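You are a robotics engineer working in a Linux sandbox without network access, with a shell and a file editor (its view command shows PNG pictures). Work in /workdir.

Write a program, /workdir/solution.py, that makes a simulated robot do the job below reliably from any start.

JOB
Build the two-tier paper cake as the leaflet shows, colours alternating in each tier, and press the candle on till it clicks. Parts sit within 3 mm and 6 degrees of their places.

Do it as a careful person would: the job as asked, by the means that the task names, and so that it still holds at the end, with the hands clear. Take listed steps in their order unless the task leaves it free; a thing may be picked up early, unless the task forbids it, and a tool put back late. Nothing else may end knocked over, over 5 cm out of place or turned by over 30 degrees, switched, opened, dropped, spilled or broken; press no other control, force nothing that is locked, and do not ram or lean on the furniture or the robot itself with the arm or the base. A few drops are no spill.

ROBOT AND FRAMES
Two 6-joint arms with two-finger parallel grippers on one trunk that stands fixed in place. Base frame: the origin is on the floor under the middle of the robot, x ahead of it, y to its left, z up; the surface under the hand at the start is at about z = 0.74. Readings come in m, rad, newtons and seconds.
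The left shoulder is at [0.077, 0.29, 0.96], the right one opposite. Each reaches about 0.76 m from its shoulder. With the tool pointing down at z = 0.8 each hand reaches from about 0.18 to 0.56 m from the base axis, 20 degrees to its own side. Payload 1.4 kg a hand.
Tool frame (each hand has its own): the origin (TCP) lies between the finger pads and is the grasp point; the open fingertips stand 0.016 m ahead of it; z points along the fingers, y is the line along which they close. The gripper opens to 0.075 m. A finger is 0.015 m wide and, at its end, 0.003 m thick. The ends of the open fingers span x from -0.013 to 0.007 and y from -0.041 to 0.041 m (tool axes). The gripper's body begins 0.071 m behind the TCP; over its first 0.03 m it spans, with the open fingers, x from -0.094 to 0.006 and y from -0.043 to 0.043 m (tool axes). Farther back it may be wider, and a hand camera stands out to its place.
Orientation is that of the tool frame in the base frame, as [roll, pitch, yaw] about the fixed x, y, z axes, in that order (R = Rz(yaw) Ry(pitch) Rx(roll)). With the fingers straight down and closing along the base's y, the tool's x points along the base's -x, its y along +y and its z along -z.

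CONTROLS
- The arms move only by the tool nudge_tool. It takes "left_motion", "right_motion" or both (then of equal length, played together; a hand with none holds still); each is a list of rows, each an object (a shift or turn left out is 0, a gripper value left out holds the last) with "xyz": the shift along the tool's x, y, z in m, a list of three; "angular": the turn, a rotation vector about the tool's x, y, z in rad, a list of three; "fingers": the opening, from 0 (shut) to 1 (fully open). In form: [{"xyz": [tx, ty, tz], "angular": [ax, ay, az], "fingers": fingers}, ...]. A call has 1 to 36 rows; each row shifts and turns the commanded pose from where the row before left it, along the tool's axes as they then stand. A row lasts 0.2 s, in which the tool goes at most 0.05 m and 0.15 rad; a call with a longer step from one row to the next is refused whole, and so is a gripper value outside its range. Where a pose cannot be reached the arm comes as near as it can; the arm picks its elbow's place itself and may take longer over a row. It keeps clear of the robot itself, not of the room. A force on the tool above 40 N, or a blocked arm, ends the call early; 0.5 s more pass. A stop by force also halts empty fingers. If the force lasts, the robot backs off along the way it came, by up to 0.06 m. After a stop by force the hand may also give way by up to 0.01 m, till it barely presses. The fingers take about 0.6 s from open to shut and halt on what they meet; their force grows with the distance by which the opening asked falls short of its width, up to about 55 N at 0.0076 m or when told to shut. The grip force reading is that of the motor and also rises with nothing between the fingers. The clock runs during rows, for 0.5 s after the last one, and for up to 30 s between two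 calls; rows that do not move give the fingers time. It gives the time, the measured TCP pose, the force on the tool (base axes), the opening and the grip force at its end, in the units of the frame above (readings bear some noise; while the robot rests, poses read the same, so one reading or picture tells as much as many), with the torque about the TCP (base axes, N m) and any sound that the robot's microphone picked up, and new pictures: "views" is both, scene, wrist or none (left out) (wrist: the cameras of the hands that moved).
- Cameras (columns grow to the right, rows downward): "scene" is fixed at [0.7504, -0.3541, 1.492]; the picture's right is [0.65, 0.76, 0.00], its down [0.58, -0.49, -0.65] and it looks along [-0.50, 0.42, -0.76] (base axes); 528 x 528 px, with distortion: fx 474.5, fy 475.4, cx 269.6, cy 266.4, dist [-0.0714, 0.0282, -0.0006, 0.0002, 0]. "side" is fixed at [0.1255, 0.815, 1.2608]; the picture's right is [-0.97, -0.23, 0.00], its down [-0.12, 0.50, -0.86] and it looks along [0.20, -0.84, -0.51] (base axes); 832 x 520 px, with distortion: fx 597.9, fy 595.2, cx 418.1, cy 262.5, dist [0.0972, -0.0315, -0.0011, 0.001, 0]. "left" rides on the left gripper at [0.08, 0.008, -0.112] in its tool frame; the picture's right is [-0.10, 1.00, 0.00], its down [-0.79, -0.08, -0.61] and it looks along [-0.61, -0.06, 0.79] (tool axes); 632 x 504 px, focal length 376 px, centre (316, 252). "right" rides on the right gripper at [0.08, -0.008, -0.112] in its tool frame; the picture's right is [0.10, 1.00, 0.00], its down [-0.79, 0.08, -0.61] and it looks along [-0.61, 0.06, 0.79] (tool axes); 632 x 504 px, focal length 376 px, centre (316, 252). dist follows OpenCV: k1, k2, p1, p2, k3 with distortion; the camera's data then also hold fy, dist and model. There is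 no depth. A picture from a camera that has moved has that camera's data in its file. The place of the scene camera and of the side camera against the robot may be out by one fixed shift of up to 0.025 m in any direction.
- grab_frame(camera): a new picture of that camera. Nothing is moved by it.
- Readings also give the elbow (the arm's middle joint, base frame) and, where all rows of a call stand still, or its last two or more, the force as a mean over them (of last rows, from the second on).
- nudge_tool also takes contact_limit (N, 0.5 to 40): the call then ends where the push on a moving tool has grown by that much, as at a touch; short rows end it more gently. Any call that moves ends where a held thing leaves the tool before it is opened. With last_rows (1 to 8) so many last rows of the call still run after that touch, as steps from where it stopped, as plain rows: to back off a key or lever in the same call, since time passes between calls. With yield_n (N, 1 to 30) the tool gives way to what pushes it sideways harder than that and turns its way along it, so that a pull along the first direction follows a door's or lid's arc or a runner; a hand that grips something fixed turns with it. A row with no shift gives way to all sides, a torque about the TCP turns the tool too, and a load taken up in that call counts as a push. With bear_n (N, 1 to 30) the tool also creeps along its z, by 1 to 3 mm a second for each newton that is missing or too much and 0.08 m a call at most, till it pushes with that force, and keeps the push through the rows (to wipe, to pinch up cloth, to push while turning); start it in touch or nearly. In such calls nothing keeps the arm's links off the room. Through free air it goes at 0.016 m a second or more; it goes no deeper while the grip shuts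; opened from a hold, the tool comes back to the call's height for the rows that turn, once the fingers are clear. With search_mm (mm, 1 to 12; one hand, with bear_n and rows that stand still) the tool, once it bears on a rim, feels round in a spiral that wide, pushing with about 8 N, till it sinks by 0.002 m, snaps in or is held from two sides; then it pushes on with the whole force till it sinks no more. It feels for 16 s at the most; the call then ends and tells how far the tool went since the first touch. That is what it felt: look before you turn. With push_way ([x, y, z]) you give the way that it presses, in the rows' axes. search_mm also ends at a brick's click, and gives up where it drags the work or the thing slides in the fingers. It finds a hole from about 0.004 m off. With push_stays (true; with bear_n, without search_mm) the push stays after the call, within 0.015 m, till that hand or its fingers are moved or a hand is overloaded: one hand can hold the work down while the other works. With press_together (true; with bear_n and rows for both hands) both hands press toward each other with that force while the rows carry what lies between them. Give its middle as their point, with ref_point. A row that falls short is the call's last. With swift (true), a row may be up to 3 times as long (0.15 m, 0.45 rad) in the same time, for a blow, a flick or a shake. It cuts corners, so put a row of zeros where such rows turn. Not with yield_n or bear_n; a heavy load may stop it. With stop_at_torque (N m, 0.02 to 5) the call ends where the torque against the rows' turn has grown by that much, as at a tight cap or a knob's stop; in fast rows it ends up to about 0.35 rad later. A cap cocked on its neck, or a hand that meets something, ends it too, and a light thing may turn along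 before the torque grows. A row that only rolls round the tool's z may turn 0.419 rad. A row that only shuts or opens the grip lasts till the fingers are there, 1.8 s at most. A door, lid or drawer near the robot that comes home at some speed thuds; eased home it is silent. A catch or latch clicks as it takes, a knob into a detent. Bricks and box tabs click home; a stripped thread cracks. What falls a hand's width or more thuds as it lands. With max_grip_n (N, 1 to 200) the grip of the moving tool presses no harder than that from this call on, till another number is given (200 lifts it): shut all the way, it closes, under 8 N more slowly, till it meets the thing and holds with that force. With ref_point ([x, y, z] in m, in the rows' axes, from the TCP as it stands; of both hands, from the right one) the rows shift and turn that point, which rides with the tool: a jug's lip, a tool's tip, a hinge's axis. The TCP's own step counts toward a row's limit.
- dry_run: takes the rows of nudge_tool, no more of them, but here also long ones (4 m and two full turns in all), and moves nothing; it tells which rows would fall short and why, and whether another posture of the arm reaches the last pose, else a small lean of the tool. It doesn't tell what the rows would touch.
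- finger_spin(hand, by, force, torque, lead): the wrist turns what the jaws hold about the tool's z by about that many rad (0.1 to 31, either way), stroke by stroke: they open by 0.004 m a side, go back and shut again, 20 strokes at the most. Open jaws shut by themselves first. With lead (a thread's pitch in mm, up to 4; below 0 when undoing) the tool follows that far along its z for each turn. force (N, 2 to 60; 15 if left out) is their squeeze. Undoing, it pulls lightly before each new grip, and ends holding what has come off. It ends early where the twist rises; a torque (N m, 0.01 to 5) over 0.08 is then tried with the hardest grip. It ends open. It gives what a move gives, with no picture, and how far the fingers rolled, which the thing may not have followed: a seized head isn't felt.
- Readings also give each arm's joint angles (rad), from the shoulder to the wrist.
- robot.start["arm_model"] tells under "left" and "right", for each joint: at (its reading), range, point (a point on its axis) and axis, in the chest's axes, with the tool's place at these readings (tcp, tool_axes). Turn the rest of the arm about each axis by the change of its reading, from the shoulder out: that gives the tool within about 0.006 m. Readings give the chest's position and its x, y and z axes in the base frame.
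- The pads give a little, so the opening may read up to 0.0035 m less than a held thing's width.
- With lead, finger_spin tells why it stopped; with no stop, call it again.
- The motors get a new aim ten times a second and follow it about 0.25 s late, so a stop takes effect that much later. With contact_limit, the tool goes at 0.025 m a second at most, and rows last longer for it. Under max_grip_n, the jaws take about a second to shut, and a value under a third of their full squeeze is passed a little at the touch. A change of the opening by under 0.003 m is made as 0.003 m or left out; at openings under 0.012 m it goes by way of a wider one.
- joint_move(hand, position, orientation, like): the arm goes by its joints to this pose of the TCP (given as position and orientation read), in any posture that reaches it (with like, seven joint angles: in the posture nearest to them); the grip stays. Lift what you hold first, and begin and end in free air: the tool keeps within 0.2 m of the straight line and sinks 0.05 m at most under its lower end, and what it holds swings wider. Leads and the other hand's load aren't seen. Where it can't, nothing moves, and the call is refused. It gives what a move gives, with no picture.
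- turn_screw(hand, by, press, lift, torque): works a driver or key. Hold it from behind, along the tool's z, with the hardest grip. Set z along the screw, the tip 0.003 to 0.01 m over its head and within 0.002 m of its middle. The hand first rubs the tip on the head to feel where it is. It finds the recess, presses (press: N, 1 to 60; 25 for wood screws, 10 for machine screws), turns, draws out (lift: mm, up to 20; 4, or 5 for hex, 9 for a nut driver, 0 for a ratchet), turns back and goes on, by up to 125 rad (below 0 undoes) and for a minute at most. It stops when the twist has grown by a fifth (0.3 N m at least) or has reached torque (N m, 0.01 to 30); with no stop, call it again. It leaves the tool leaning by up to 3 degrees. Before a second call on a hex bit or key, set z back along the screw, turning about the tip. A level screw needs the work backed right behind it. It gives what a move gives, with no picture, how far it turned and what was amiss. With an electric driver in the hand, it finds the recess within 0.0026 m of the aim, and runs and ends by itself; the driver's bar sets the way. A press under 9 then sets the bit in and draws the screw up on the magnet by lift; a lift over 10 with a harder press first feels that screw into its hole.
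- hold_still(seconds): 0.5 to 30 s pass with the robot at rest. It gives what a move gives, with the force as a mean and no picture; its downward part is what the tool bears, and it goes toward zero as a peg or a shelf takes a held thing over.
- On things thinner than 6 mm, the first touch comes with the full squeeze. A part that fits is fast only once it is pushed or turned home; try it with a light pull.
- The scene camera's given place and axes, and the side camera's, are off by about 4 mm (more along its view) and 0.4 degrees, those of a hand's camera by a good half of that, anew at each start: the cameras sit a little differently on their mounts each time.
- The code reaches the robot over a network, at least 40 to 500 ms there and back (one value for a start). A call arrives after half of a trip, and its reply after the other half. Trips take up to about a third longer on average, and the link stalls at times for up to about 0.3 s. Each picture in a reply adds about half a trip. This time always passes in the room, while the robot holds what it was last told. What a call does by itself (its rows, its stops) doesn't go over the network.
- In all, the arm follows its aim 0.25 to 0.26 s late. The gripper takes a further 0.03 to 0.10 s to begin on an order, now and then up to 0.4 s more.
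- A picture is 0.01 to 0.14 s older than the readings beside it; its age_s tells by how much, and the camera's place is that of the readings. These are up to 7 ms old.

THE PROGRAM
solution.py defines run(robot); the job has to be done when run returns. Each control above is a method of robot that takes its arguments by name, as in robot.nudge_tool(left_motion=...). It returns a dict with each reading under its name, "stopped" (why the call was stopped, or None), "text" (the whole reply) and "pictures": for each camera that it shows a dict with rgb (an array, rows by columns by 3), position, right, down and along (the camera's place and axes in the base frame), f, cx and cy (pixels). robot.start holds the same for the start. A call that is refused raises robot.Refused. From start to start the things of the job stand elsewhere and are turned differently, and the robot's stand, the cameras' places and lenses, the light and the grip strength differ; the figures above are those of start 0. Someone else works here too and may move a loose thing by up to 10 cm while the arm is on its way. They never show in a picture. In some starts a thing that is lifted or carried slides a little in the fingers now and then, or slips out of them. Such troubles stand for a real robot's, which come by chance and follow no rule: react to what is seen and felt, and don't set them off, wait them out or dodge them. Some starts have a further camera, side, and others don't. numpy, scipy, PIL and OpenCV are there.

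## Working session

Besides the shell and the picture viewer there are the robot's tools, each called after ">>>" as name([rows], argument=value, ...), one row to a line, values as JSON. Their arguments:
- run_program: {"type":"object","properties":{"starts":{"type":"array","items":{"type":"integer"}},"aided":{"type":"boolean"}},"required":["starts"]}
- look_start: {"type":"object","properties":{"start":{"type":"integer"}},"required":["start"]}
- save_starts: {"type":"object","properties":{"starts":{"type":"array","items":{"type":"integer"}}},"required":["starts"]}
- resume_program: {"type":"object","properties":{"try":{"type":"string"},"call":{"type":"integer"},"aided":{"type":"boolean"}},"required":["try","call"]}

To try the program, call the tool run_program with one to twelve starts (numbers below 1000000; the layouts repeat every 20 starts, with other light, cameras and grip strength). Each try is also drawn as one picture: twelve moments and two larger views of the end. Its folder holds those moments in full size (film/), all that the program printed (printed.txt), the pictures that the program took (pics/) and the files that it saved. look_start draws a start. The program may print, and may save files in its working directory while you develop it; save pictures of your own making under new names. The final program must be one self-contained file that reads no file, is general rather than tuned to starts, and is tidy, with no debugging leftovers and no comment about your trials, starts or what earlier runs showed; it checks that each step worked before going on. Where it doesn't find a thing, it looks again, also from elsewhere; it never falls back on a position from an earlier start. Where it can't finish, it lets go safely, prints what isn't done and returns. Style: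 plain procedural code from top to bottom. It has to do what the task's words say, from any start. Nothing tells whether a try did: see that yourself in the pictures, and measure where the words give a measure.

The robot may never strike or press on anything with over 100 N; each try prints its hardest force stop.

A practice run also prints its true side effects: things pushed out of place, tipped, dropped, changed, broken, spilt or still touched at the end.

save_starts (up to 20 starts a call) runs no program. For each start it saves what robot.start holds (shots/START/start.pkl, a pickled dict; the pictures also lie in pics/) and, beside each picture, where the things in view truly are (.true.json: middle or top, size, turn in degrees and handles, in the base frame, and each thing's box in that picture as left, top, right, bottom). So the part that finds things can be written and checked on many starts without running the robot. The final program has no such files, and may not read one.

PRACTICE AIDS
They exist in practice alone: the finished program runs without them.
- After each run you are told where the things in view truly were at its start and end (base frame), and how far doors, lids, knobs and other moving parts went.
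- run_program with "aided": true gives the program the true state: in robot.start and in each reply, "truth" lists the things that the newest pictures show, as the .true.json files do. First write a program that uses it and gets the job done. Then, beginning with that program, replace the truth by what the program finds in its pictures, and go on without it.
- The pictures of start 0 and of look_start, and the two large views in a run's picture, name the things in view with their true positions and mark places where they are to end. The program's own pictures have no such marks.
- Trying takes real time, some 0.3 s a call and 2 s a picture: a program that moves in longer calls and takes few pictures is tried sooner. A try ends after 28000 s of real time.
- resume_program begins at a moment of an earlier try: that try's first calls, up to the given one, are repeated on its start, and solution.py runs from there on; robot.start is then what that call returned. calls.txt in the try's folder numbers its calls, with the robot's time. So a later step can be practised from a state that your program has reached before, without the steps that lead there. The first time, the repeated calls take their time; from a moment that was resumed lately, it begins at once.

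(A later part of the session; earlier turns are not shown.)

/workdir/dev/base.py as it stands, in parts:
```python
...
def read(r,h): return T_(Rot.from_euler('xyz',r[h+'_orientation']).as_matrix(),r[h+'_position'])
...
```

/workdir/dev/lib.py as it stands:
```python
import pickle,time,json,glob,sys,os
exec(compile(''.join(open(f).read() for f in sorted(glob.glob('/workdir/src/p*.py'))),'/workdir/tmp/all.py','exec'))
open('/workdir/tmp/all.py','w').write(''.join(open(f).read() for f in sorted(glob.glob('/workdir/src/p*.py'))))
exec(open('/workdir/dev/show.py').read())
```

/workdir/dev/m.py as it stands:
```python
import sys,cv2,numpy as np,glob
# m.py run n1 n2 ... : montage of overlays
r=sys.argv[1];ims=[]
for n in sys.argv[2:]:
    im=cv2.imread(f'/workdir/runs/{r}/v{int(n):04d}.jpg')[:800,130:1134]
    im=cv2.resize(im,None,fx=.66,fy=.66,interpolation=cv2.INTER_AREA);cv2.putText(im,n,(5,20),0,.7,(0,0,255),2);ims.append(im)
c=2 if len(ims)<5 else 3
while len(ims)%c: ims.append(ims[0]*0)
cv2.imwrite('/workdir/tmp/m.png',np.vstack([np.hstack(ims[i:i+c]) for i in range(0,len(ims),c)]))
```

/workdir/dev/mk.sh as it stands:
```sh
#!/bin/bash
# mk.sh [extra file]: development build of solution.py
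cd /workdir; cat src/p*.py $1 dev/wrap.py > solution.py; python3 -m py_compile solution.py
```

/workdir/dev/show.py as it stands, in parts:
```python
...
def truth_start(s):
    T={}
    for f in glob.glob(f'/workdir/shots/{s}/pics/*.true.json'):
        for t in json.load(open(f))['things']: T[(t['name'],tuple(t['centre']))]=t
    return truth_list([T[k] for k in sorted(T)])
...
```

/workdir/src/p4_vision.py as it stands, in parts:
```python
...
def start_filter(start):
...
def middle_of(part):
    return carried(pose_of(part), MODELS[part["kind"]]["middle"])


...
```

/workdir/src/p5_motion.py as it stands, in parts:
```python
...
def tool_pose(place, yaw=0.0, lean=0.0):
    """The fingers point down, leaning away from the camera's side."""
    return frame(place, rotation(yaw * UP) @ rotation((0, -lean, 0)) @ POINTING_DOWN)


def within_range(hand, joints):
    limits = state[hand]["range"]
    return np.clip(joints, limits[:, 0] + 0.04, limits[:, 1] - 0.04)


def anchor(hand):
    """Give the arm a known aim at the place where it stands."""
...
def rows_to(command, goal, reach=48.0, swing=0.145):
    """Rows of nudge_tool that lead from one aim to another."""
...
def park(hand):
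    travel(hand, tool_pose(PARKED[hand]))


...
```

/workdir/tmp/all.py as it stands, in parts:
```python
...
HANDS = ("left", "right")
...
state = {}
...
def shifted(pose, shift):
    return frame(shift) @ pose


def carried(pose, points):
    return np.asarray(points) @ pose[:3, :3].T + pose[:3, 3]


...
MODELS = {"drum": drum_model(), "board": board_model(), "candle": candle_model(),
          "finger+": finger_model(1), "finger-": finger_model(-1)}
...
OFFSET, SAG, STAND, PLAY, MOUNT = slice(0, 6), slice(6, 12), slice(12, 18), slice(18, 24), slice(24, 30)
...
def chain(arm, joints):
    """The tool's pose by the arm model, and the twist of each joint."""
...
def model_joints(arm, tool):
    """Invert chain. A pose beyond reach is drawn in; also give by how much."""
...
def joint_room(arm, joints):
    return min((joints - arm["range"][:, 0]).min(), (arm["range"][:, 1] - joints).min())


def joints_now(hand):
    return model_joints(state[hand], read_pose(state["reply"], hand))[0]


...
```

```bash
cd /workdir && sed -n '/PLAN.*board/,$p' runs/015_start13/trace.txt | cut -c1-200 | head -50; for s in 1 19 3; do grep -B4 -A3 "PICK False" runs/015_start$s/trace.txt | cut -c1-170; done;  grep -B4 -A3 "PICK False" runs/015_start13/trace.txt | cut -c1-170
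```

```text
 250  456.6 PLAN right board#9 seat None lean 45 spin 15 cost 6.72 cpu 0.6
 251  464.3 travel right [ 686. -167.  851.] [ 2.4 -0.1 14.9  0.4 -1.  -0.2] q [ 0.18  1.15  0.67  0.54  1.49 -0.04]
 252  464.3 look right 9:0.06? 15:0.17? 16:0.04? 
 252  464.3 PICK False gap 37.0 0.0
 254  469.0 glide z916 [-7.1 -1.5 -6.8 -0.   0.5  0.1] F [-0.2, -0.9, -0.6] gap 37.0
 255  469.0 look right 9:0.04? 15:0.16? 16:0.01? 
 255  469.0 SEATED 1:0.6/0.3 2:1.8/1.0 3:1.1/0.3 4:0.7/1.2 5:0.6/0.1 6:0.6/1.0 7:0.9/0.6 8:0.4/0.5 misfits []
 256  472.7 travel right [ 553. -176.  916.] [-1.  -0.8 -5.5 -0.3  0.7 -0.2] q [0.23 0.72 1.15 0.81 1.6  0.11]
 257  472.7 look right 0:0.15? 2:0.09 3:0.07 5:0.10? 9:0.84 15:0.81 16:0.77 
 258  479.2 travel right [ 250. -440.  960.] [-0.7  1.7  1.3  0.  -0.2  0.1] q [-0.53  0.07  1.84  1.27  1.56 -0.52]
 259  483.0 travel left [312. 262. 965.] [-0.6  0.8  0.  -0.2 -0.2  0.1] q [0.13 0.04 1.86 1.29 1.55 0.01]
 260  483.0 look left 0:0.83 6:0.78 9:0.15 12:0.04? 
 261  488.7 travel left [250. 490. 960.] [ 1.3 -0.3 -2.7  0.1  0.4  0.1] q [-0.73  0.1   1.81  1.19  1.57 -0.79]
 262  488.7 PLAN right board#9 seat None lean 33 spin 345 cost 5.59 cpu 0.7
 263  495.8 travel right [ 610. -187.  852.] [ 0.1 -0.9  0.4 -0.1 -0.   0.1] q [0.22 0.98 0.94 0.73 1.8  0.43]
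 264  495.8 look right 9:0.83 15:0.78 
 265  498.4 glide z827 [ 1.3 -0.2  1.5  0.  -0.3  0.2] F [-0.2, -0.2, 0.1] gap 37.0
 266  498.4 look right 9:0.81 15:0.78 
 267  500.9 glide z802 [ 0.3 -0.6  0.6  0.  -0.2  0.1] F [-2.8, -0.4, -0.9] gap 37.0
 268  500.9 look right 9:0.76 15:0.78 
 268  500.9 settle True 0 [ 0.3 -0.2  0.7  0.  -0.2  0.2]
 270  506.1 glide z823 [-2.4 -1.2 -7.7 -0.2  1.  -0. ] F [1.8, 1.2, -0.6] gap 20.5
 270  506.1 PICK True gap 20.5 7.1
 271  511.5 travel right [447.  27. 855.] [ 1.9  0.4  5.   0.4 -0.4 -0.3] q [ 0.65  0.65  1.51  0.42  1.47 -0.09]
 272  511.5 look right 0:0.15? 1:0.07? 2:0.10 3:0.11? 5:0.13? 7:0.09 8:0.14 9:0.75 16:0.74 held [22.8  0.  44.3] [ -19.1 -147.     5.6]
 273  515.3 glide z805 [ 0.4 -2.7 17.5 -0.2 -0.2 -0.3] F [-3.4, -3.1, 8.5] gap 20.0
 274  515.3 look right 0:0.08? 1:0.12? 3:0.08? 4:0.06 5:0.11? 6:0.07 7:0.17 8:0.09 10:0.66 held [22.8  0.  44.3] [ -19.1 -147.1    5.6]
 275  519.3 glide z794 [ 5.9  2.  20.2  1.4 -1.3 -0.5] F [-2.6, -3.4, 8.0] gap 20.0
 277  523.4 glide z847 [-0.2 -1.2 -2.5 -0.   0.1 -0.2] F [0.5, -0.5, 0.4] gap 35.0
 278  523.4 look right 0:0.11? 1:0.18? 3:0.07? 4:0.03? 5:0.12? 6:0.23? 7:0.36? 8:0.02? 10:0.74 16:0.73 
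 278  523.4 SEATED 1:0.5/0.3 2:1.8/0.9 3:1.2/0.3 4:0.8/1.2 5:0.7/0.1 6:0.4/1.2 7:1.0/0.5 8:0.4/0.4 misfits []
 279  531.7 travel right [ 250. -440.  960.] [-1.2  0.2  1.  -0.1 -0.2  0.3] q [-0.53  0.08  1.83  1.27  1.57 -0.52]
 280  537.5 travel left [417.  39. 962.] [ 0.3  0.9  1.7 -0.1  0.2  0.4] q [0.69 0.7  0.94 1.46 1.54 0.27]
 281  537.5 look left 0:0.55 1:0.81 3:0.30? 4:0.81 6:0.76 7:0.74 8:0.42? 10:0.69 11:0.04 12:0.69 13:0.04? 15:0.65 16:0.74 
 282  542.5 travel left [509. 136. 950.] [ 0.5 -0.5  0.7 -0.  -0.2  0.1] q [0.4  0.63 1.08 1.17 1.58 0.16]
 283  542.5 look left 0:0.66 1:0.83 2:0.77 3:0.64 4:0.82 5:0.64 6:0.71 7:0.64 8:0.37? 10:0.76 12:0.77 15:0.45 
 284  547.8 travel left [312. 262. 965.] [-1.2 -0.   1.2 -0.  -0.3 -0.2] q [0.13 0.03 1.86 1.29 1.56 0.  ]
 285  547.8 look left 0:0.83 6:0.83 9:0.12? 10:0.76 15:0.28 
 286  551.7 travel left [430. 263. 962.] [-0.8 -1.2  1.8 -0.  -0.3 -0.4] q [0.12 0.4  1.4  1.29 1.55 0.01]
 287  551.7 look left 0:0.63 1:0.83 2:0.81 4:0.84 6:0.79 7:0.78 8:0.25? 9:0.08? 12:0.76 15:0.46 
 288  557.2 travel left [250. 490. 960.] [ 1.5 -0.5 -1.4  0.4  0.1  0.1] q [-0.74  0.09  1.8   1.19  1.57 -0.79]
 289  561.5 travel right [ 311. -149.  964.] [-0.5 -0.  -4.2  0.   1.  -0.4] q [0.46 0.39 1.48 1.43 1.53 0.17]
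 290  561.5 look right 9:0.09? 10:0.74 11:0.82 13:0.73? 14:0.78 
 291  565.2 travel right [ 409. -156.  956.] [-0.4  0.8 -3.3  0.   0.1  0.1] q [0.35 0.54 1.24 1.3  1.56 0.14]
 292  565.2 look right 0:0.01? 1:0.17 4:0.08? 6:0.72 8:0.07? 10:0.73 11:0.79 12:0.71 13:0.79 14:0.79 15:0.13 16:0.73 
 293  569.5 travel right [ 499. -133.  940.] [ 0.1  1.3 -1.7 -0.1  0.1  0.2] q [0.34 0.76 0.94 1.17 1.59 0.15]
 294  569.5 look right 0:0.10? 1:0.04? 2:0.13? 3:0.11? 4:0.12? 5:0.11? 7:0.66 8:0.09? 10:0.73 16:0.75 
 295  575.5 travel right [ 250. -440.  960.] [ 2.9 -2.1  1.  -0.4 -0.8  0.2] q [-0.53  0.09  1.81  1.26  1.56 -0.53]
 296  580.4 travel left [539. 263. 957.] [-0.1  0.2 -2.5 -0.1  0.2 -0.2] q [0.1  0.85 0.69 1.45 1.55 0.01]
 297  580.4 look left 0:0.70 1:0.84 2:0.86? 3:0.74 4:0.81 5:0.76 6:0.15? 7:0.15? 8:0.54? 9:0.12? 
 340  724.8 glide z814 [ 2.3 -3.   9.8 -0.6 -0.2  0.2] F [-3.1, 5.1, -0.6] gap 34.8
 341  724.8 look left 12:0.71 13:0.74 14:0.76 
 342  727.9 glide z797 [ 1.6 -1.6  7.6 -0.7 -0.2  0.2] F [-2.0, 3.5, 0.6] gap 34.8
 343  727.9 look left 12:0.70 13:0.74 14:0.67 
 343  727.9 PICK False gap 34.8 0.1
 345  733.2 glide z855 [ 2.4 -3.1  0.4 -0.1  0.   0. ] F [2.7, -3.3, 0.7] gap 34.8
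 346  733.2 look left 12:0.74 13:0.78 
 346  733.2 SEATED 1:1.5/0.3 2:0.7/0.3 3:0.5/0.7 4:0.7/0.9 5:0.3/0.6 6:1.4/0.9 7:0.5/0.5 8:1.1/0.7 9:0.7/0.1 10:0.8/0.3 11:0.9/1.7 misfits []
 192  377.4 SEATED 1:1.1/1.4 2:0.7/0.7 3:1.0/0.2 4:1.2/0.6 6:0.8/0.6 7:0.7/0.4 misfits []
 193  377.4 PLAN left brown#8 seat 225 lean 26 spin 165 cost 1.19 cpu 0.6
 194  382.3 travel left [587. 341. 854.] [-1.  -0.5 -0.5  0.1  0.1 -0.2] q [-0.04  0.97  0.92  0.81  1.45 -0.3 ]
 195  382.3 look left  
 195  382.3 PICK False gap 35.0 0.1
 197  387.3 glide z906 [ 0.2 -0.4  0.8  0.1 -0.  -0.1] F [-3.3, -0.4, -0.1] gap 35.0
 198  387.3 look left 8:0.03? 
 198  387.3 SEATED 1:1.1/1.4 2:0.7/0.7 3:1.0/0.2 4:1.2/0.6 6:0.8/0.6 7:0.7/0.4 misfits []
 102  207.9 travel left [361. 378. 853.] [ 1.  -0.7  1.   0.   0.2  0.2] q [-0.24  0.42  1.83  0.89  1.62  0.57]
 103  207.9 look left 3:0.80 5:0.82 6:0.80 8:0.70 
 104  210.5 glide z820 [-0.2 -1.1  0.8 -0.   0.1 -0.2] F [1.3, 0.1, -0.8] gap 34.8
 105  210.5 look left 3:0.80 5:0.82 6:0.73 8:0.63 
 105  210.5 PICK False gap 34.8 0.1
 107  215.2 glide z871 [ 1.2 -0.2  1.3 -0.   0.  -0.1] F [0.8, -0.5, -0.2] gap 34.8
 108  215.2 look left 3:0.79 5:0.82 6:0.79 8:0.70 
 108  215.2 SEATED 1:0.8/0.2 2:1.1/0.8 4:0.9/0.1 misfits []
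 249  456.6 travel left [250. 490. 960.] [-0.1  1.3  2.3  1.1 -0.  -0.3] q [-0.74  0.08  1.81  1.19  1.58 -0.8 ]
 250  456.6 PLAN right board#9 seat None lean 45 spin 15 cost 6.72 cpu 0.6
 251  464.3 travel right [ 686. -167.  851.] [ 2.4 -0.1 14.9  0.4 -1.  -0.2] q [ 0.18  1.15  0.67  0.54  1.49 -0.04]
 252  464.3 look right 9:0.06? 15:0.17? 16:0.04? 
 252  464.3 PICK False gap 37.0 0.0
 254  469.0 glide z916 [-7.1 -1.5 -6.8 -0.   0.5  0.1] F [-0.2, -0.9, -0.6] gap 37.0
 255  469.0 look right 9:0.04? 15:0.16? 16:0.01? 
 255  469.0 SEATED 1:0.6/0.3 2:1.8/1.0 3:1.1/0.3 4:0.7/1.2 5:0.6/0.1 6:0.6/1.0 7:0.9/0.6 8:0.4/0.5 misfits []
```

View /workdir/runs/015_start13/film.png

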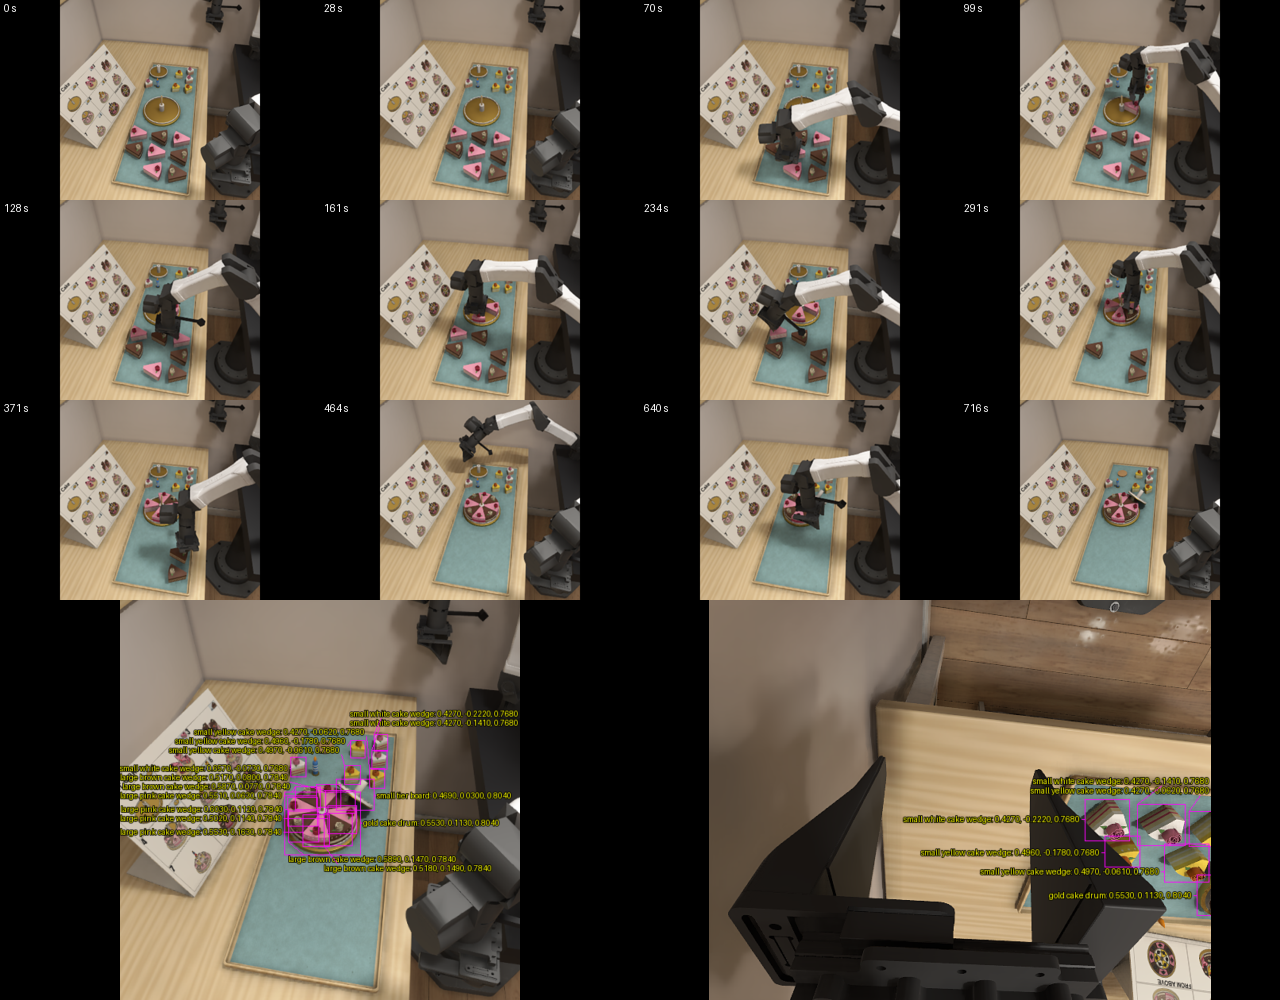

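```bash
cd /workdir && head -24 runs/015_start13/trace.txt | cut -c1-170; cat > dev/t_map.py <<'E'
# t_map.py run n... : whole map against the start's truth, after look n
exec(open('/workdir/dev/lib.py').read())
r=sys.argv[1];L=pickle.load(open(f'/workdir/runs/{r}/log.pkl','rb'));S=pickle.load(open(f'/workdir/runs/{r}/states.pkl','rb'))
B=truth_start(int(r.split('start')[1])%20)
for n in map(int,sys.argv[2:]):
    k=min(k for k in S if isinstance(k,int) and k>n);state.clear();state.update(pickle.loads(S[k]));out=''
    for i,p in enumerate(state['parts']):
        if p['pose'] is None or p['kind']=='candle': continue
        m=MODELS[p['kind']]['middle'];e=min((middle_of(p)-carried(T,m) for kk,T,_ in B if kk==p['kind']),key=norm);out+='%d:%s '%(i,e.round().astype(int))
    print(n,out);print('   ',[(state[h]['errors'][STAND][:3].round(),np.degrees(state[h]['errors'][OFFSET]).round(1)) for h in HANDS])
E
python3 dev/t_map.py 015_start13 0 6 8 10 12 14 16 18 240 257
```

```text
   0    0.0 look left 5:0.78 
   0    0.0 look right 10:0.66 11:0.72 13:0.81 14:0.78 
   3    8.3 travel left [250. 490. 960.] [ 1.2 -0.2  2.1  0.5 -0.5 -0.4] q [-0.71  0.03  1.86  1.2   1.56 -0.72]
   4   10.2 travel right [ 250. -440.  960.] [ 1.2  0.6 -0.6 -0.3 -0.2 -0.2] q [-0.5   0.08  1.83  1.24  1.57 -0.52]
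   5   14.0 travel left [312. 262. 965.] [-0.2  0.2 -1.6 -0.2  0.4  0.5] q [0.15 0.12 1.78 1.31 1.55 0.08]
   6   14.0 look left 1:0.80 5:0.80 6:0.82 10:0.77 
   7   20.5 travel left [452. 262. 965.] [ 0.5 -1.3  3.5  0.1 -0.6 -0.2] q [0.14 0.59 1.14 1.45 1.56 0.04]
   8   20.5 look left 1:0.83 2:0.83 3:0.82 5:0.77 6:0.83 7:0.80 12:0.77 
   9   27.7 travel left [250. 490. 960.] [ 1.1 -0.9 -0.9 -0.   0.2  0.2] q [-0.75  0.06  1.84  1.19  1.56 -0.8 ]
  10   31.9 travel right [ 311. -149.  964.] [-0.6 -1.2  0.   0.3  0.1 -0.4] q [0.49 0.39 1.45 1.42 1.55 0.21]
  11   31.9 look right 1:0.50 3:0.15 7:0.07 10:0.72 12:0.01 13:0.66 14:0.77 
  12   36.9 travel right [ 409. -156.  956.] [-0.2  1.3  2.8  0.1 -0.6  0.3] q [0.37 0.53 1.24 1.3  1.58 0.18]
  13   36.9 look right 0:0.82 2:0.24? 6:0.64 9:0.80 10:0.70 11:0.77 12:0.72 13:0.78 14:0.79 15:0.81 16:0.71 
  14   42.7 travel right [ 499. -133.  940.] [-0.3  1.4 -3.2 -0.3  0.3  0.2] q [0.34 0.78 0.92 1.18 1.6  0.15]
  15   42.7 look right 0:0.83 2:0.04? 9:0.82 10:0.72 15:0.78 16:0.74 
  16   49.1 travel right [ 250. -440.  960.] [ 0.4  1.3  2.  -0.2 -0.6  0.3] q [-0.53  0.07  1.83  1.26  1.56 -0.53]
  17   54.2 travel left [539. 263. 957.] [-0.6 -0.3  1.5 -0.6  0.1 -0.3] q [0.1  0.81 0.76 1.42 1.54 0.02]
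  18   54.2 look left 0:0.83 2:0.81 3:0.81 4:0.79 6:0.84 8:0.83 15:0.15 
  19   54.2 PLAN left pink#4 seat 180 lean 0 spin 90 cost 0.06 cpu 1.1
  20   63.7 travel left [567. 377. 853.] [-2.4 -2.4 -4.4 -0.2  0.6 -0.5] q [-0.22  0.95  0.94  1.2   1.55  1.38]
  21   63.7 look left 2:0.81 3:0.85 4:0.82 5:0.71 6:0.78 7:0.73 8:0.80 
  22   66.2 glide z820 [ 1.4 -0.8  4.4  0.1 -0.6  0.1] F [0.6, -0.2, 0.9] gap 34.3
  23   66.2 look left 2:0.83 3:0.85 4:0.81 5:0.72 6:0.77 7:0.78 8:0.78 
  24   68.4 glide z803 [-1.4 -1.7 -1.2 -0.3  0.3 -0.4] F [-1.5, -1.3, -0.3] gap 34.3
0 5:[11 21  0] 10:[-3 -5  0] 11:[-10  -7   0] 13:[-11  -1   0] 14:[-6 -1  0] 
    [(array([17.,  3.,  5.]), array([-0.1,  1. ,  0.4,  0.7,  0.6,  0.5])), (array([-14.,   5.,  -3.]), array([-1.1, -0.8,  0.1,  0. ,  0.3, -0. ]))]
6 1:[28 11  0] 5:[13 12  0] 6:[28 20  0] 10:[-9  4  0] 11:[-11  -2   0] 13:[-10   1   0] 14:[-8  2  0] 
    [(array([ 43., -22.,   5.]), array([-4.2, -1.3,  1.5,  2.1,  1.2, -1.5])), (array([-12.,  -1.,  -4.]), array([-0.7, -0.6,  0. , -0.3, -0.1, -1.2]))]
8 1:[27 10  0] 2:[27 29  0] 3:[12 19  0] 5:[12 10  0] 6:[26 20  0] 7:[20 11  0] 10:[-10   6   0] 11:[-11  -2   0] 12:[59 15  0] 13:[-10   1   0] 14:[-9  2  0] 
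    [(array([ 40., -22.,   9.]), array([-3.9, -0.5,  1.7,  1.1,  1.2, -1.4])), (array([-11.,  -2.,  -4.]), array([-0.6, -0.6,  0. , -0.3, -0.1, -1.4]))]
10 1:[27 10  0] 2:[27 29  0] 3:[12 19  0] 5:[12 10  0] 6:[26 20  0] 7:[20 11  0] 10:[-10   6   0] 11:[-11  -2   0] 12:[59 15  0] 13:[-10   1   0] 14:[-9  2  0] 
    [(array([ 40., -22.,   9.]), array([-3.9, -0.5,  1.7,  1.1,  1.2, -1.4])), (array([-11.,  -2.,  -4.]), array([-0.6, -0.6,  0. , -0.3, -0.1, -1.4]))]
12 1:[27 10  0] 2:[26 28  0] 3:[12 19  0] 5:[12 10  0] 6:[26 19  0] 7:[20 10  0] 10:[-10   4   0] 11:[-11   0   0] 12:[59 14  0] 13:[-9  3  0] 14:[-9  3  0] 
    [(array([ 40., -22.,  10.]), array([-3.7, -0.4,  1.8,  1. ,  1.2, -1.4])), (array([-13.,   4.,  -1.]), array([-0.1,  0.4, -1. , -0.7,  0.8, -1.8]))]
14 0:[-3  4  0] 1:[27  9  0] 2:[26 27  0] 3:[12 18  0] 5:[12  9  0] 6:[26 18  0] 7:[19  9  0] 9:[-3  2 -6] 10:[-7  4  0] 11:[-10   3   0] 12:[-7  5  0] 13:[-10   5   0] 14:[-8  5  0] 15:[-7  1  0] 
    [(array([ 40., -25.,   9.]), array([-4. , -0.3,  1.7,  1.1,  1.2, -1.4])), (array([-17.,  13.,  -5.]), array([-0.5,  0.6, -1.7, -0.2,  1.2, -1. ]))]
16 0:[-3  4  0] 1:[27  8  0] 2:[26 27  0] 3:[12 18  0] 5:[11  9  0] 6:[26 18  0] 7:[19  9  0] 9:[-8  2 -1] 10:[-6  4  0] 11:[-9  3  0] 12:[-6  5  0] 13:[-9  5  0] 14:[-7  5  0] 15:[-6  2  0] 
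    [(array([ 40., -25.,   9.]), array([-4.1, -0.3,  1.6,  1.2,  1.2, -1.4])), (array([-15.,  13.,  -4.]), array([-0.4,  0.4, -1.5, -0.5,  1.2, -1. ]))]
18 0:[42 20  0] 1:[26  8  0] 2:[26 27  0] 3:[12 17  0] 4:[19 17  0] 5:[11  8  0] 6:[26 17  0] 7:[19  8  0] 8:[19 26  0] 9:[-8  2 -1] 10:[-6  4  0] 11:[-9  3  0] 12:[-6  5  0] 13:[-9  5  0] 14:[-7  5  0] 15:[-6  2  0] 
    [(array([ 38., -29.,  -0.]), array([-4.8, -0.1, -0.6,  3.3,  1.1, -1.9])), (array([-15.,  12.,  -3.]), array([-0.4,  0.5, -1.5, -0.5,  1.2, -1. ]))]
240 0:[41 20  0] 1:[-39 -98  12] 2:[  16 -144   12] 3:[ -31 -198   12] 4:[ -85 -152   12] 5:[  97 -181   12] 6:[  22 -115   12] 7:[  92 -111   12] 8:[  27 -186   12] 9:[70 27 -1] 10:[-6  4  0] 11:[-9  4  0] 12:[-6  5  0] 13:[-9  5  0] 14:[-7  5  0] 15:[59 31  0] 
    [(array([ 38., -29.,  -3.]), array([-4.8,  0.2, -0.1,  3. ,  0.9, -2. ])), (array([-16.,  12.,  -3.]), array([-0.4,  0.5, -1.5, -0.6,  1.2, -1. ]))]
257 0:[41 20  0] 1:[-39 -98  12] 2:[  16 -144   12] 3:[ -32 -198   12] 4:[ -84 -152   12] 5:[  97 -181   12] 6:[  22 -115   12] 7:[  93 -111   12] 8:[  27 -186   12] 9:[-8  4  0] 10:[-6  4  0] 11:[-9  3  0] 12:[-6  5  0] 13:[-8  5  0] 14:[-7  5  0] 15:[-7  5  0] 
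    [(array([ 38., -29.,  -3.]), array([-4.8,  0.2, -0.1,  3. ,  0.9, -2. ])), (array([-16.,  12.,  -4.]), array([-0.4,  0.5, -1.5, -0.6,  1.2, -1.1]))]
```

```bash
cd /workdir && grep -E "^ *(33[5-9]|34[0-9]|35[0-2]) " runs/015_start1/trace.txt | grep -v SEATED| cut -c1-170; grep -E "^ *(10[01]|109|11[0-4]) " runs/015_start3/trace.txt | cut -c1-170;  grep -E "^ *(199|20[0-9]) " runs/015_start19/trace.txt | cut -c1-170; python3 dev/t_truth.py 015_start3 103 108 3 5 6 8;  python3 dev/m.py 015_start19 195 198 200 202; cat > dev/t_moved.py <<'E'
# t_moved.py runs: jumps of things in the truth while no hand holds them
import pickle,sys,glob,numpy as np
for d in sum((sorted(glob.glob('/workdir/runs/%s*'%a)) for a in sys.argv[1:]),[]):
    L=pickle.load(open(d+'/log.pkl','rb'));seen=[(t['name'],np.array(t['centre']),t['yaw']) for f in glob.glob('/workdir/shots/%d/pics/*.true.json'%(int(d.split('start')[1])%20)) for t in __import__('json').load(open(f))['things']]
    for n,(name,kw,rep) in enumerate(L):
        for t in rep.get('truth') or []:
            c=np.array(t['centre']);old=[(np.linalg.norm(c-p),p,y) for m,p,y in seen if m==t['name']];o=min(old,key=lambda o:o[0]) if old else (1,None,0)
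            if o[0]>.004:
                seen.append((t['name'],c,t['yaw']))
                if (c[2]<.7795 and 'wedge' in t['name']) or 'drum' in t['name'] or (c[2]<.79 and 'board' in t['name']) or t['tilt']>12: print(d.split('/')[-1],n,t['name'],(c*1e3).round(),'yaw',t['yaw'],'tilt',t['tilt'],'from',o[1],o[2])
E
python3 dev/t_moved.py 009 014 015
```

```text
 335  713.3 glide z898 [ 1.6 -2.   3.  -0.3 -0.5 -0.2] F [-0.6, 1.2, -0.3] gap 31.6
 336  713.3 look left 1:0.68 3:0.81 5:0.69 6:0.63 7:0.70 9:0.82 10:0.64 11:0.74 16:0.75 
 337  713.3 PLAN left yellow#12 seat 30 lean 26 spin 315 cost 1.19 cpu 0.4
 338  722.0 travel left [ 385. -160.  847.] [ -0.4   3.7 -11.6   1.1   1.1  -0. ] q [0.97 1.02 0.87 0.82 1.7  0.33]
 339  722.0 look left 12:0.75 13:0.74 14:0.73 
 340  724.8 glide z814 [ 2.3 -3.   9.8 -0.6 -0.2  0.2] F [-3.1, 5.1, -0.6] gap 34.8
 341  724.8 look left 12:0.71 13:0.74 14:0.76 
 342  727.9 glide z797 [ 1.6 -1.6  7.6 -0.7 -0.2  0.2] F [-2.0, 3.5, 0.6] gap 34.8
 343  727.9 look left 12:0.70 13:0.74 14:0.67 
 343  727.9 PICK False gap 34.8 0.1
 345  733.2 glide z855 [ 2.4 -3.1  0.4 -0.1  0.   0. ] F [2.7, -3.3, 0.7] gap 34.8
 346  733.2 look left 12:0.74 13:0.78 
 347  733.2 PLAN left yellow#12 seat 30 lean 26 spin 270 cost 2.11 cpu 0.4
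 348  738.6 travel left [ 388. -158.  847.] [ 1.1 -2.   3.8 -0.2  0.   0.7] q [ 0.93  1.03  0.81  0.86  1.35 -0.41]
 349  738.6 look left 12:0.78 13:0.70 14:0.78 
 350  742.0 glide z814 [ 1.2 -3.1  7.6 -0.6 -0.3 -0.2] F [-0.6, 1.1, 0.5] gap 34.8
 351  742.0 look left 12:0.73 13:0.69 14:0.78 
 352  745.1 glide z797 [-0.3 -2.2  1.6 -0.1 -0.1 -0.2] F [-3.9, 3.9, -1.0] gap 34.8
 100  203.8 look left 0:0.81 1:0.83 2:0.80 3:0.73 4:0.84 5:0.74 6:0.78 
 100  203.8 SEATED 1:0.8/0.2 2:1.1/0.8 4:0.9/0.1 misfits []
 101  203.8 PLAN left pink#3 seat 0 lean 0 spin 45 cost 0.04 cpu 0.4
 109  215.2 PLAN left pink#3 seat 0 lean 0 spin 270 cost 0.21 cpu 0.4
 110  223.1 travel left [350. 434. 853.] [-1.2  1.4 -0.2  0.   0.2  0.6] q [-0.22  0.3   2.01  0.84  1.62 -1.59]
 111  223.1 look left 3:0.84 5:0.85 6:0.58 7:0.76 8:0.76 
 112  225.8 glide z820 [-1.1  0.2  0.5  0.1 -0.2  0.1] F [-1.7, 1.3, -0.6] gap 34.8
 113  225.8 look left 3:0.82 6:0.52 7:0.76 8:0.73 
 114  227.8 glide z803 [-0.7  1.   0.8  0.1  0.1  0.2] F [0.0, 0.9, 0.2] gap 34.8
 199  391.4 travel left [509. 329. 941.] [ 0.5  1.1 -2.9 -0.   0.3 -0.2] q [-0.01  0.72  1.    1.11  1.59 -0.  ]
 200  391.4 look left 0:0.60 3:0.85 4:0.83 7:0.69 8:0.79 
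 201  391.4 PLAN left brown#8 seat 225 lean 18 spin 180 cost 1.74 cpu 0.6
 202  397.0 travel left [547. 421. 854.] [-1.3 -0.4  0.4  0.2  0.2  0.6] q [-0.18  0.99  0.84  1.01  1.48 -0.36]
 203  397.0 look left 8:0.82 
 204  399.9 glide z822 [ 2.  -0.3  3.1  0.1 -0.5 -0.2] F [1.0, 0.4, 0.6] gap 33.4
 205  399.9 look left 8:0.77 
 206  402.3 glide z804 [ 0.8 -0.6  0.8  0.1 -0.2 -0.3] F [-0.1, 0.3, 0.9] gap 33.4
 207  402.3 look left 8:0.69 
 207  402.3 settle True 0 [ 0.9 -0.6  0.7  0.  -0.2 -0.3]
 209  407.6 glide z825 [-2.2 -1.7 -7.1 -0.2  0.9 -0.1] F [-1.4, -0.5, -0.2] gap 19.0
 209  407.6 PICK True gap 19.0 11.4
103  | 3  m0.80 err [ 2.3  0.5 -0.3] yaw 2/2 tilt 0.0/0 z 772 | 5  m0.82 err [ 1.9  0.7 -0.5] yaw -178/-178 tilt 0.2/0 z 772 | 6  m0.80 err [ 2.5  0.6 -0.5] yaw -178/-178 tilt 0.1/0 z 772 | 8  m0.70 err [ 2.9  1.7 -0.6] yaw 2/2 tilt 0.0/0 z 772
105  | 3  m0.80 err [ 2.9  1.6 -0.4] yaw 12/12 tilt 0.0/0 z 772 | 5  m0.82 err [ 1.7  0.7 -0.5] yaw -178/-178 tilt 0.2/0 z 772 | 6  m0.73 err [ 2.3  0.7 -0.6] yaw -178/-178 tilt 0.1/0 z 772 | 8  m0.63 err [ 2.5  1.6 -0.5] yaw 2/2 tilt 0.0/0 z 772
108  | 3  m0.79 err [ 2.9  1.6 -0.4] yaw 12/12 tilt 0.0/0 z 772 | 5  m0.82 err [ 1.7  0.7 -0.5] yaw -178/-178 tilt 0.2/0 z 772 | 6  m0.79 err [ 2.3  0.7 -0.6] yaw -178/-178 tilt 0.1/0 z 772 | 8  m0.70 err [ 2.5  1.6 -0.5] yaw 2/2 tilt 0.0/0 z 772
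009_start10 245 small tier board [426. -61. 895.] yaw 40.0 tilt 13 from [ 0.432 -0.203  0.795] -90.0
009_start10 354 small white cake wedge [311. -81. 768.] yaw 8.0 tilt 0 from [ 0.331 -0.155  0.768] -4.0
009_start4 106 large pink cake wedge [312. 418. 772.] yaw -180.0 tilt 0 from [0.341 0.418 0.772] 176.0
014_start10 247 small tier board [424. -64. 895.] yaw 39.0 tilt 13 from [ 0.431 -0.204  0.795] -90.0
014_start4 143 large brown cake wedge [393. 331. 772.] yaw 176.0 tilt 0 from [0.434 0.331 0.772] 176.0
014_start4 157 large brown cake wedge [294. 263. 772.] yaw 168.0 tilt 0 from [0.331 0.258 0.772] 176.0
015_start0 57 large pink cake wedge [331. 325. 772.] yaw -8.0 tilt 0 from [0.307 0.315 0.772] 1.0
015_start0 191 large brown cake wedge [390. 311. 772.] yaw 179.0 tilt 0 from [0.409 0.318 0.772] -179.0
015_start13 89 large pink cake wedge [511. 265. 892.] yaw 62.0 tilt 21 from [0.548 0.175 0.844] 91.0
015_start13 273 small tier board [465.  28. 804.] yaw -112.0 tilt 50 from [0.459 0.024 0.834] -129.0
015_start13 275 gold cake drum [553. 113. 804.] yaw -90.0 tilt 0 from [0.55  0.11  0.804] -90.0
015_start13 275 small tier board [468.  32. 804.] yaw -110.0 tilt 51 from [0.465 0.028 0.804] -112.0
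015_start19 82 large pink cake wedge [499. 221. 892.] yaw 60.0 tilt 22 from [0.513 0.133 0.846] 89.0
015_start19 194 large brown cake wedge [599. 394. 772.] yaw 168.0 tilt 0 from [0.638 0.314 0.772] 178.0
015_start19 457 small white cake wedge [413. -25. 778.] yaw 139.0 tilt 0 from [ 0.414 -0.025  0.831] 140.0
015_start19 459 small white cake wedge [415. -23. 770.] yaw 139.0 tilt 0 from [ 0.413 -0.025  0.778] 139.0
015_start2 82 large pink cake wedge [476. 230. 903.] yaw 56.0 tilt 23 from [0.492 0.137 0.844] 89.0
015_start3 104 large pink cake wedge [343. 413. 772.] yaw 12.0 tilt 0 from [0.353 0.44  0.772] -178.0[ WARN:0@0.036] global loadsave.cpp:275 findDecoder imread_('/workdir/runs/015_start19/v0202.jpg'): can't open/read file: check file path/integrity
Traceback (most recent call last):
  File "/workdir/dev/m.py", line 5, in <module>
    im=cv2.imread(f'/workdir/runs/{r}/v{int(n):04d}.jpg')[:800,130:1134]
       ~~~~~~~~~~~~~~~~~~~~~~~~~~~~~~~~~~~~~~~~~~~~~~~~~~^^^^^^^^^^^^^^^
TypeError: 'NoneType' object is not subscriptable
```

View /workdir/tmp/m.png

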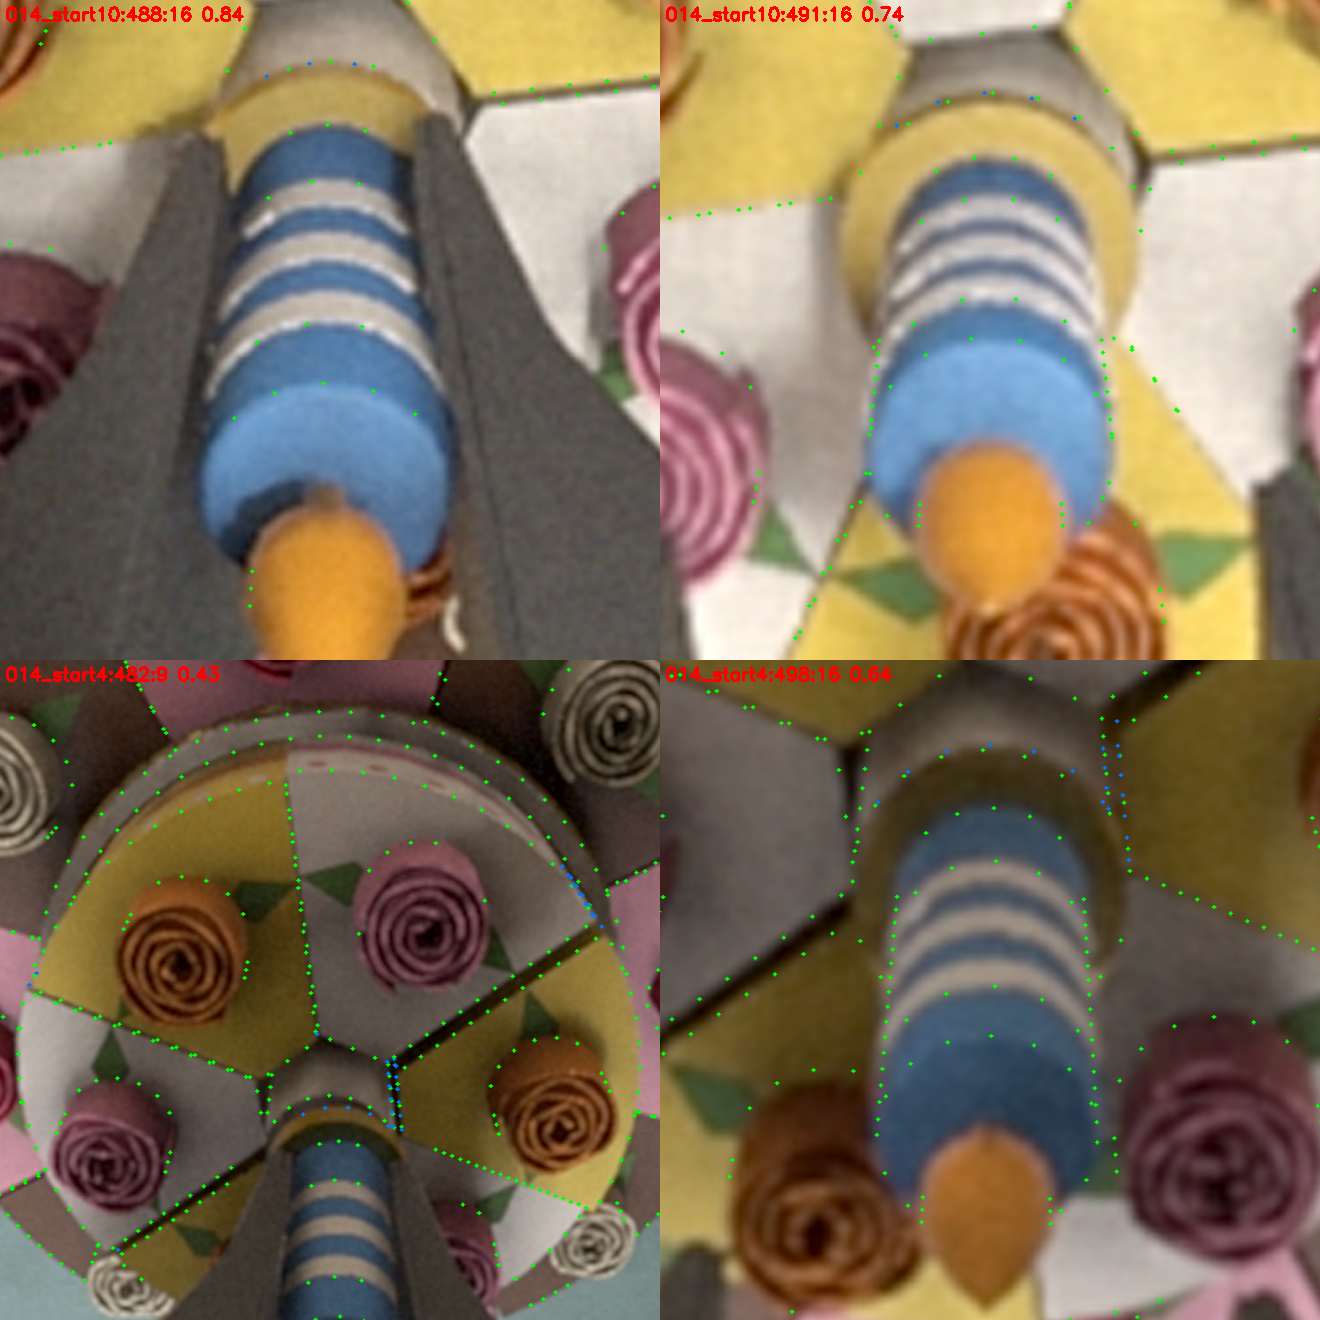

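```bash
cd /workdir && sed -n '/^ *19[5-9] /,$p' runs/015_start0/trace.txt | cut -c1-140 | head -14; cat > dev/x4.py <<'E'
import re
def run(robot):
    state.update(robot=robot, working=None,clicked=False)
    start_filter(robot.start)
    for hand in HANDS: anchor(hand)
    for hand in HANDS: park(hand)
    rng=np.random.default_rng(1);D=[]
    h='left';arm=state[h]
    while len(D)<700:
        T=tool_pose((rng.uniform(150,280),rng.uniform(-20,480),rng.uniform(760,930)),rng.uniform(-np.pi,np.pi),rng.uniform(-.7,.8))
        q,short=model_joints(arm,T)
        if short>0 or joint_room(arm,q)<.05: continue
        rows=[];command=arm['command'];last=joints_now(h)
        for joints in (within_range(h,model_joints(arm,shifted(T,(120,0,60)))[0]),q):
            for step in np.linspace(last, joints, int(abs(joints - last).max() / 0.8) + 2)[1:]:
                goal = chain(arm, step)[0];rows += rows_to(command, goal, 1000, 3);command = goal
            last=joints
        t=robot.dry_run(left_motion=rows)['text'];D.append((q,T,len(rows),t))
    pickle.dump((D,arm),open('keep.pkl','wb'))
E
bash dev/mk.sh dev/x4.py
```

```text
 195  375.5 look left 6:0.79 
 195  375.5 SEATED 1:0.8/0.3 2:0.6/0.6 3:0.3/0.1 4:0.4/0.5 5:0.9/0.0 7:0.8/0.4 misfits []
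 196  375.5 PLAN left brown#6 seat 135 lean 0 spin 135 cost 0.53 cpu 1.0
 197  383.0 travel left [373. 317. 853.] [-0.8  1.  -0.5  0.3 -0.1  0.2] q [ 0.08  0.39  1.89  0.88  1.61 -0.75]
 198  383.0 look left 0:0.78 1:0.82 2:0.80 6:0.76 7:0.72 9:0.79 
 199  385.7 glide z820 [-0.1  1.   1.   0.1 -0.2  0.1] F [-1.4, -0.2, 0.6] gap 34.0
 200  385.7 look left 0:0.81 1:0.84 2:0.78 6:0.71 7:0.67 9:0.78 
 201  387.6 glide z803 [ 0.7  0.3  0.4  0.1 -0.  -0.1] F [-1.2, 0.2, 0.0] gap 34.0
 202  387.6 look left 0:0.81 2:0.78 6:0.63 7:0.65 
 202  387.6 settle True 0 [ 0.7  0.   0.2  0.2 -0.1 -0. ]
 204  392.6 glide z823 [ 0.2 -0.1 -0.1  0.1  0.2  0. ] F [1.0, -1.8, 0.3] gap 18.7
 204  392.6 PICK True gap 18.7 13.3
 205  397.4 travel left [209. 135. 875.] [ 0.3 -0.6 -0.7  0.1  0.3  0. ] q [ 0.96  0.1   2.15  0.91  1.6  -0.61]
 206  397.4 look left 0:0.79 1:0.74 2:0.76 5:0.73 6:0.61 7:0.61 held [-48.   48.8  58.1] [-166.5   68.1    0.2]
```

>>> run_program(starts=[0], aided=true)

```text
start 0: the program ran to its end; ended at 48 s after 704 calls; force stops 0; side effects: none; picture: runs/016_start0/film.png
truly, at the start (base frame, m): gold cake drum middle [0.27, 0.071, 0.804], turned 4.0 degrees; large pink cake wedge middle [0.211, 0.233, 0.772], turned 1.0 degrees; large brown cake wedge middle [0.213, 0.313, 0.772], turned -179.0 degrees; large pink cake wedge middle [0.307, 0.315, 0.772], turned 1.0 degrees; large brown cake wedge middle [0.208, 0.393, 0.772], turned 1.0 degrees; large pink cake wedge middle [0.309, 0.395, 0.772], turned -179.0 degrees; large brown cake wedge middle [0.312, 0.235, 0.772], turned -179.0 degrees; large pink cake wedge middle [0.407, 0.237, 0.772], turned 1.0 degrees; large brown cake wedge middle [0.409, 0.318, 0.772], turned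 -179.0 degrees; small tier board middle [0.389, -0.231, 0.778], turned -89.0 degrees; small yellow cake wedge middle [0.215, -0.107, 0.768], turned 10.0 degrees; small white cake wedge middle [0.217, -0.186, 0.768], turned -6.0 degrees; small yellow cake wedge middle [0.285, -0.105, 0.768], turned -10.0 degrees; small white cake wedge middle [0.219, -0.267, 0.768], turned 7.0 degrees; small yellow cake wedge middle [0.289, -0.266, 0.768], turned 13.0 degrees; small white cake wedge middle [0.287, -0.185, 0.768], turned -3.0 degrees
truly, at the end (base frame, m): gold cake drum middle [0.27, 0.071, 0.804], turned 4.0 degrees; large pink cake wedge middle [0.211, 0.233, 0.772], turned 1.0 degrees; large brown cake wedge middle [0.213, 0.313, 0.772], turned -179.0 degrees; large pink cake wedge middle [0.307, 0.315, 0.772], turned 1.0 degrees; large brown cake wedge middle [0.208, 0.393, 0.772], turned 1.0 degrees; large pink cake wedge middle [0.309, 0.395, 0.772], turned -179.0 degrees; large brown cake wedge middle [0.312, 0.235, 0.772], turned -179.0 degrees; large pink cake wedge middle [0.407, 0.237, 0.772], turned 1.0 degrees; large brown cake wedge middle [0.409, 0.318, 0.772], turned -179.0 degrees; small tier board middle [0.389, -0.231, 0.778], turned -89.0 degrees; small yellow cake wedge middle [0.215, -0.107, 0.768], turned 10.0 degrees; small white cake wedge middle [0.217, -0.186, 0.768], turned -6.0 degrees; small yellow cake wedge middle [0.285, -0.105, 0.768], turned -10.0 degrees; small white cake wedge middle [0.219, -0.267, 0.768], turned 7.0 degrees; small yellow cake wedge middle [0.289, -0.266, 0.768], turned 13.0 degrees; small white cake wedge middle [0.287, -0.185, 0.768], turned -3.0 degrees
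calls 704 cpu 2
```

```bash
cd /workdir && tail -12 runs/015_start0/trace.txt | cut -c1-200; python3 - <<'E'
exec(open('/workdir/dev/lib.py').read())
import re,collections
D,arm=pickle.load(open('runs/016_start0/keep.pkl','rb'))
c=collections.Counter(re.sub(r'[\d.]+','#',t)[-150:] for q,T,n,t in D)
for k,v in c.most_common(8): print(v,repr(k))
print([t for q,T,n,t in D if 'meet' in t][0])
E
```

```text
 210  404.4 glide z825 [-0.4  0.5 -0.2 -0.2  0.1 -0.2] F [-0.2, 0.9, -1.3] gap 18.7
 211  404.4 look left 0:0.82 1:0.72 2:0.76 6:0.62 7:0.61 held [-48.   48.9  58.3] [-166.4   68.2    0.6]
 213  407.6 settle True 2 [-0.2 -0.3 -0.2  0.1 -0.3 -0.4]
 214  409.6 glide z814 [-0.7  0.6  1.4  0.2 -0.  -0.1] F [0.0, 0.3, 2.7] gap 18.7
 215  409.6 look left 0:0.81 1:0.73 2:0.75 6:0.59 7:0.65 held [-47.9  48.8  58. ] [-166.2   68.1    0.6]
 217  414.2 glide z860 [ 0.8 -1.2  2.2 -0.3 -0.2 -0. ] F [-0.9, 0.2, -0.5] gap 31.5
 218  414.2 look left 0:0.82 1:0.77 2:0.76 3:0.79 5:0.65 6:0.61 7:0.59 
 218  414.2 SEATED 1:0.7/0.1 2:0.5/0.7 3:0.2/0.1 4:0.4/0.4 5:0.8/0.2 6:0.6/0.1 7:0.2/0.3 misfits []
 219  414.2 dry ould fall short: row 3, 4 (row 3: the arm would meet the robot's body; short by 0.054 m and 0.0 rad; another posture of the arm reaches the last pose)
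 220  414.2 dry ould fall short: row 3, 4 (row 3: the arm would meet the robot's body; short by 0.067 m and 0.0 rad; another posture of the arm reaches the last pose)
 220  414.2 PLAN None cpu 0.5
 221  421.9 travel left [250. 490. 960.] [-1.5 -0.4  0.1  0.3  0.3  0.2] q [-0.64  0.08  1.83  1.26  1.62 -0.66]
443 'every row is in reach'
144 "ft hand would fall short: row # (row #: the arm would meet the robot's body; short by # m and # rad; no clear posture reaches the last pose from here)"
37 "'s body; short by # m and # rad; no clear posture reaches the last pose from here; it does with the tool turned by [-#, #, #] rad about the base axes)"
31 's body; short by # m and # rad; no clear posture reaches the last pose from here; it does with the tool turned by [-#, #, -#] rad about the base axes)'
29 "t's body; short by # m and # rad; no clear posture reaches the last pose from here; it does with the tool turned by [#, #, #] rad about the base axes)"
6 "'s body; short by # m and # rad; no clear posture reaches the last pose from here; it does with the tool turned by [#, #, -#] rad about the base axes)"
4 "hand would fall short: row #, # (row #: the arm would meet the robot's body; short by # m and # rad; no clear posture reaches the last pose from here)"
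3 ' body; short by # m and # rad; no clear posture reaches the last pose from here; it does with the tool turned by [-#, -#, -#] rad about the base axes)'
left hand would fall short: row 5 (row 5: the arm would meet the robot's body; short by 0.074 m and 0.035 rad; no clear posture reaches the last pose from here; it does with the tool turned by [-0.489, 0.157, -0.122] rad about the base axes)
```

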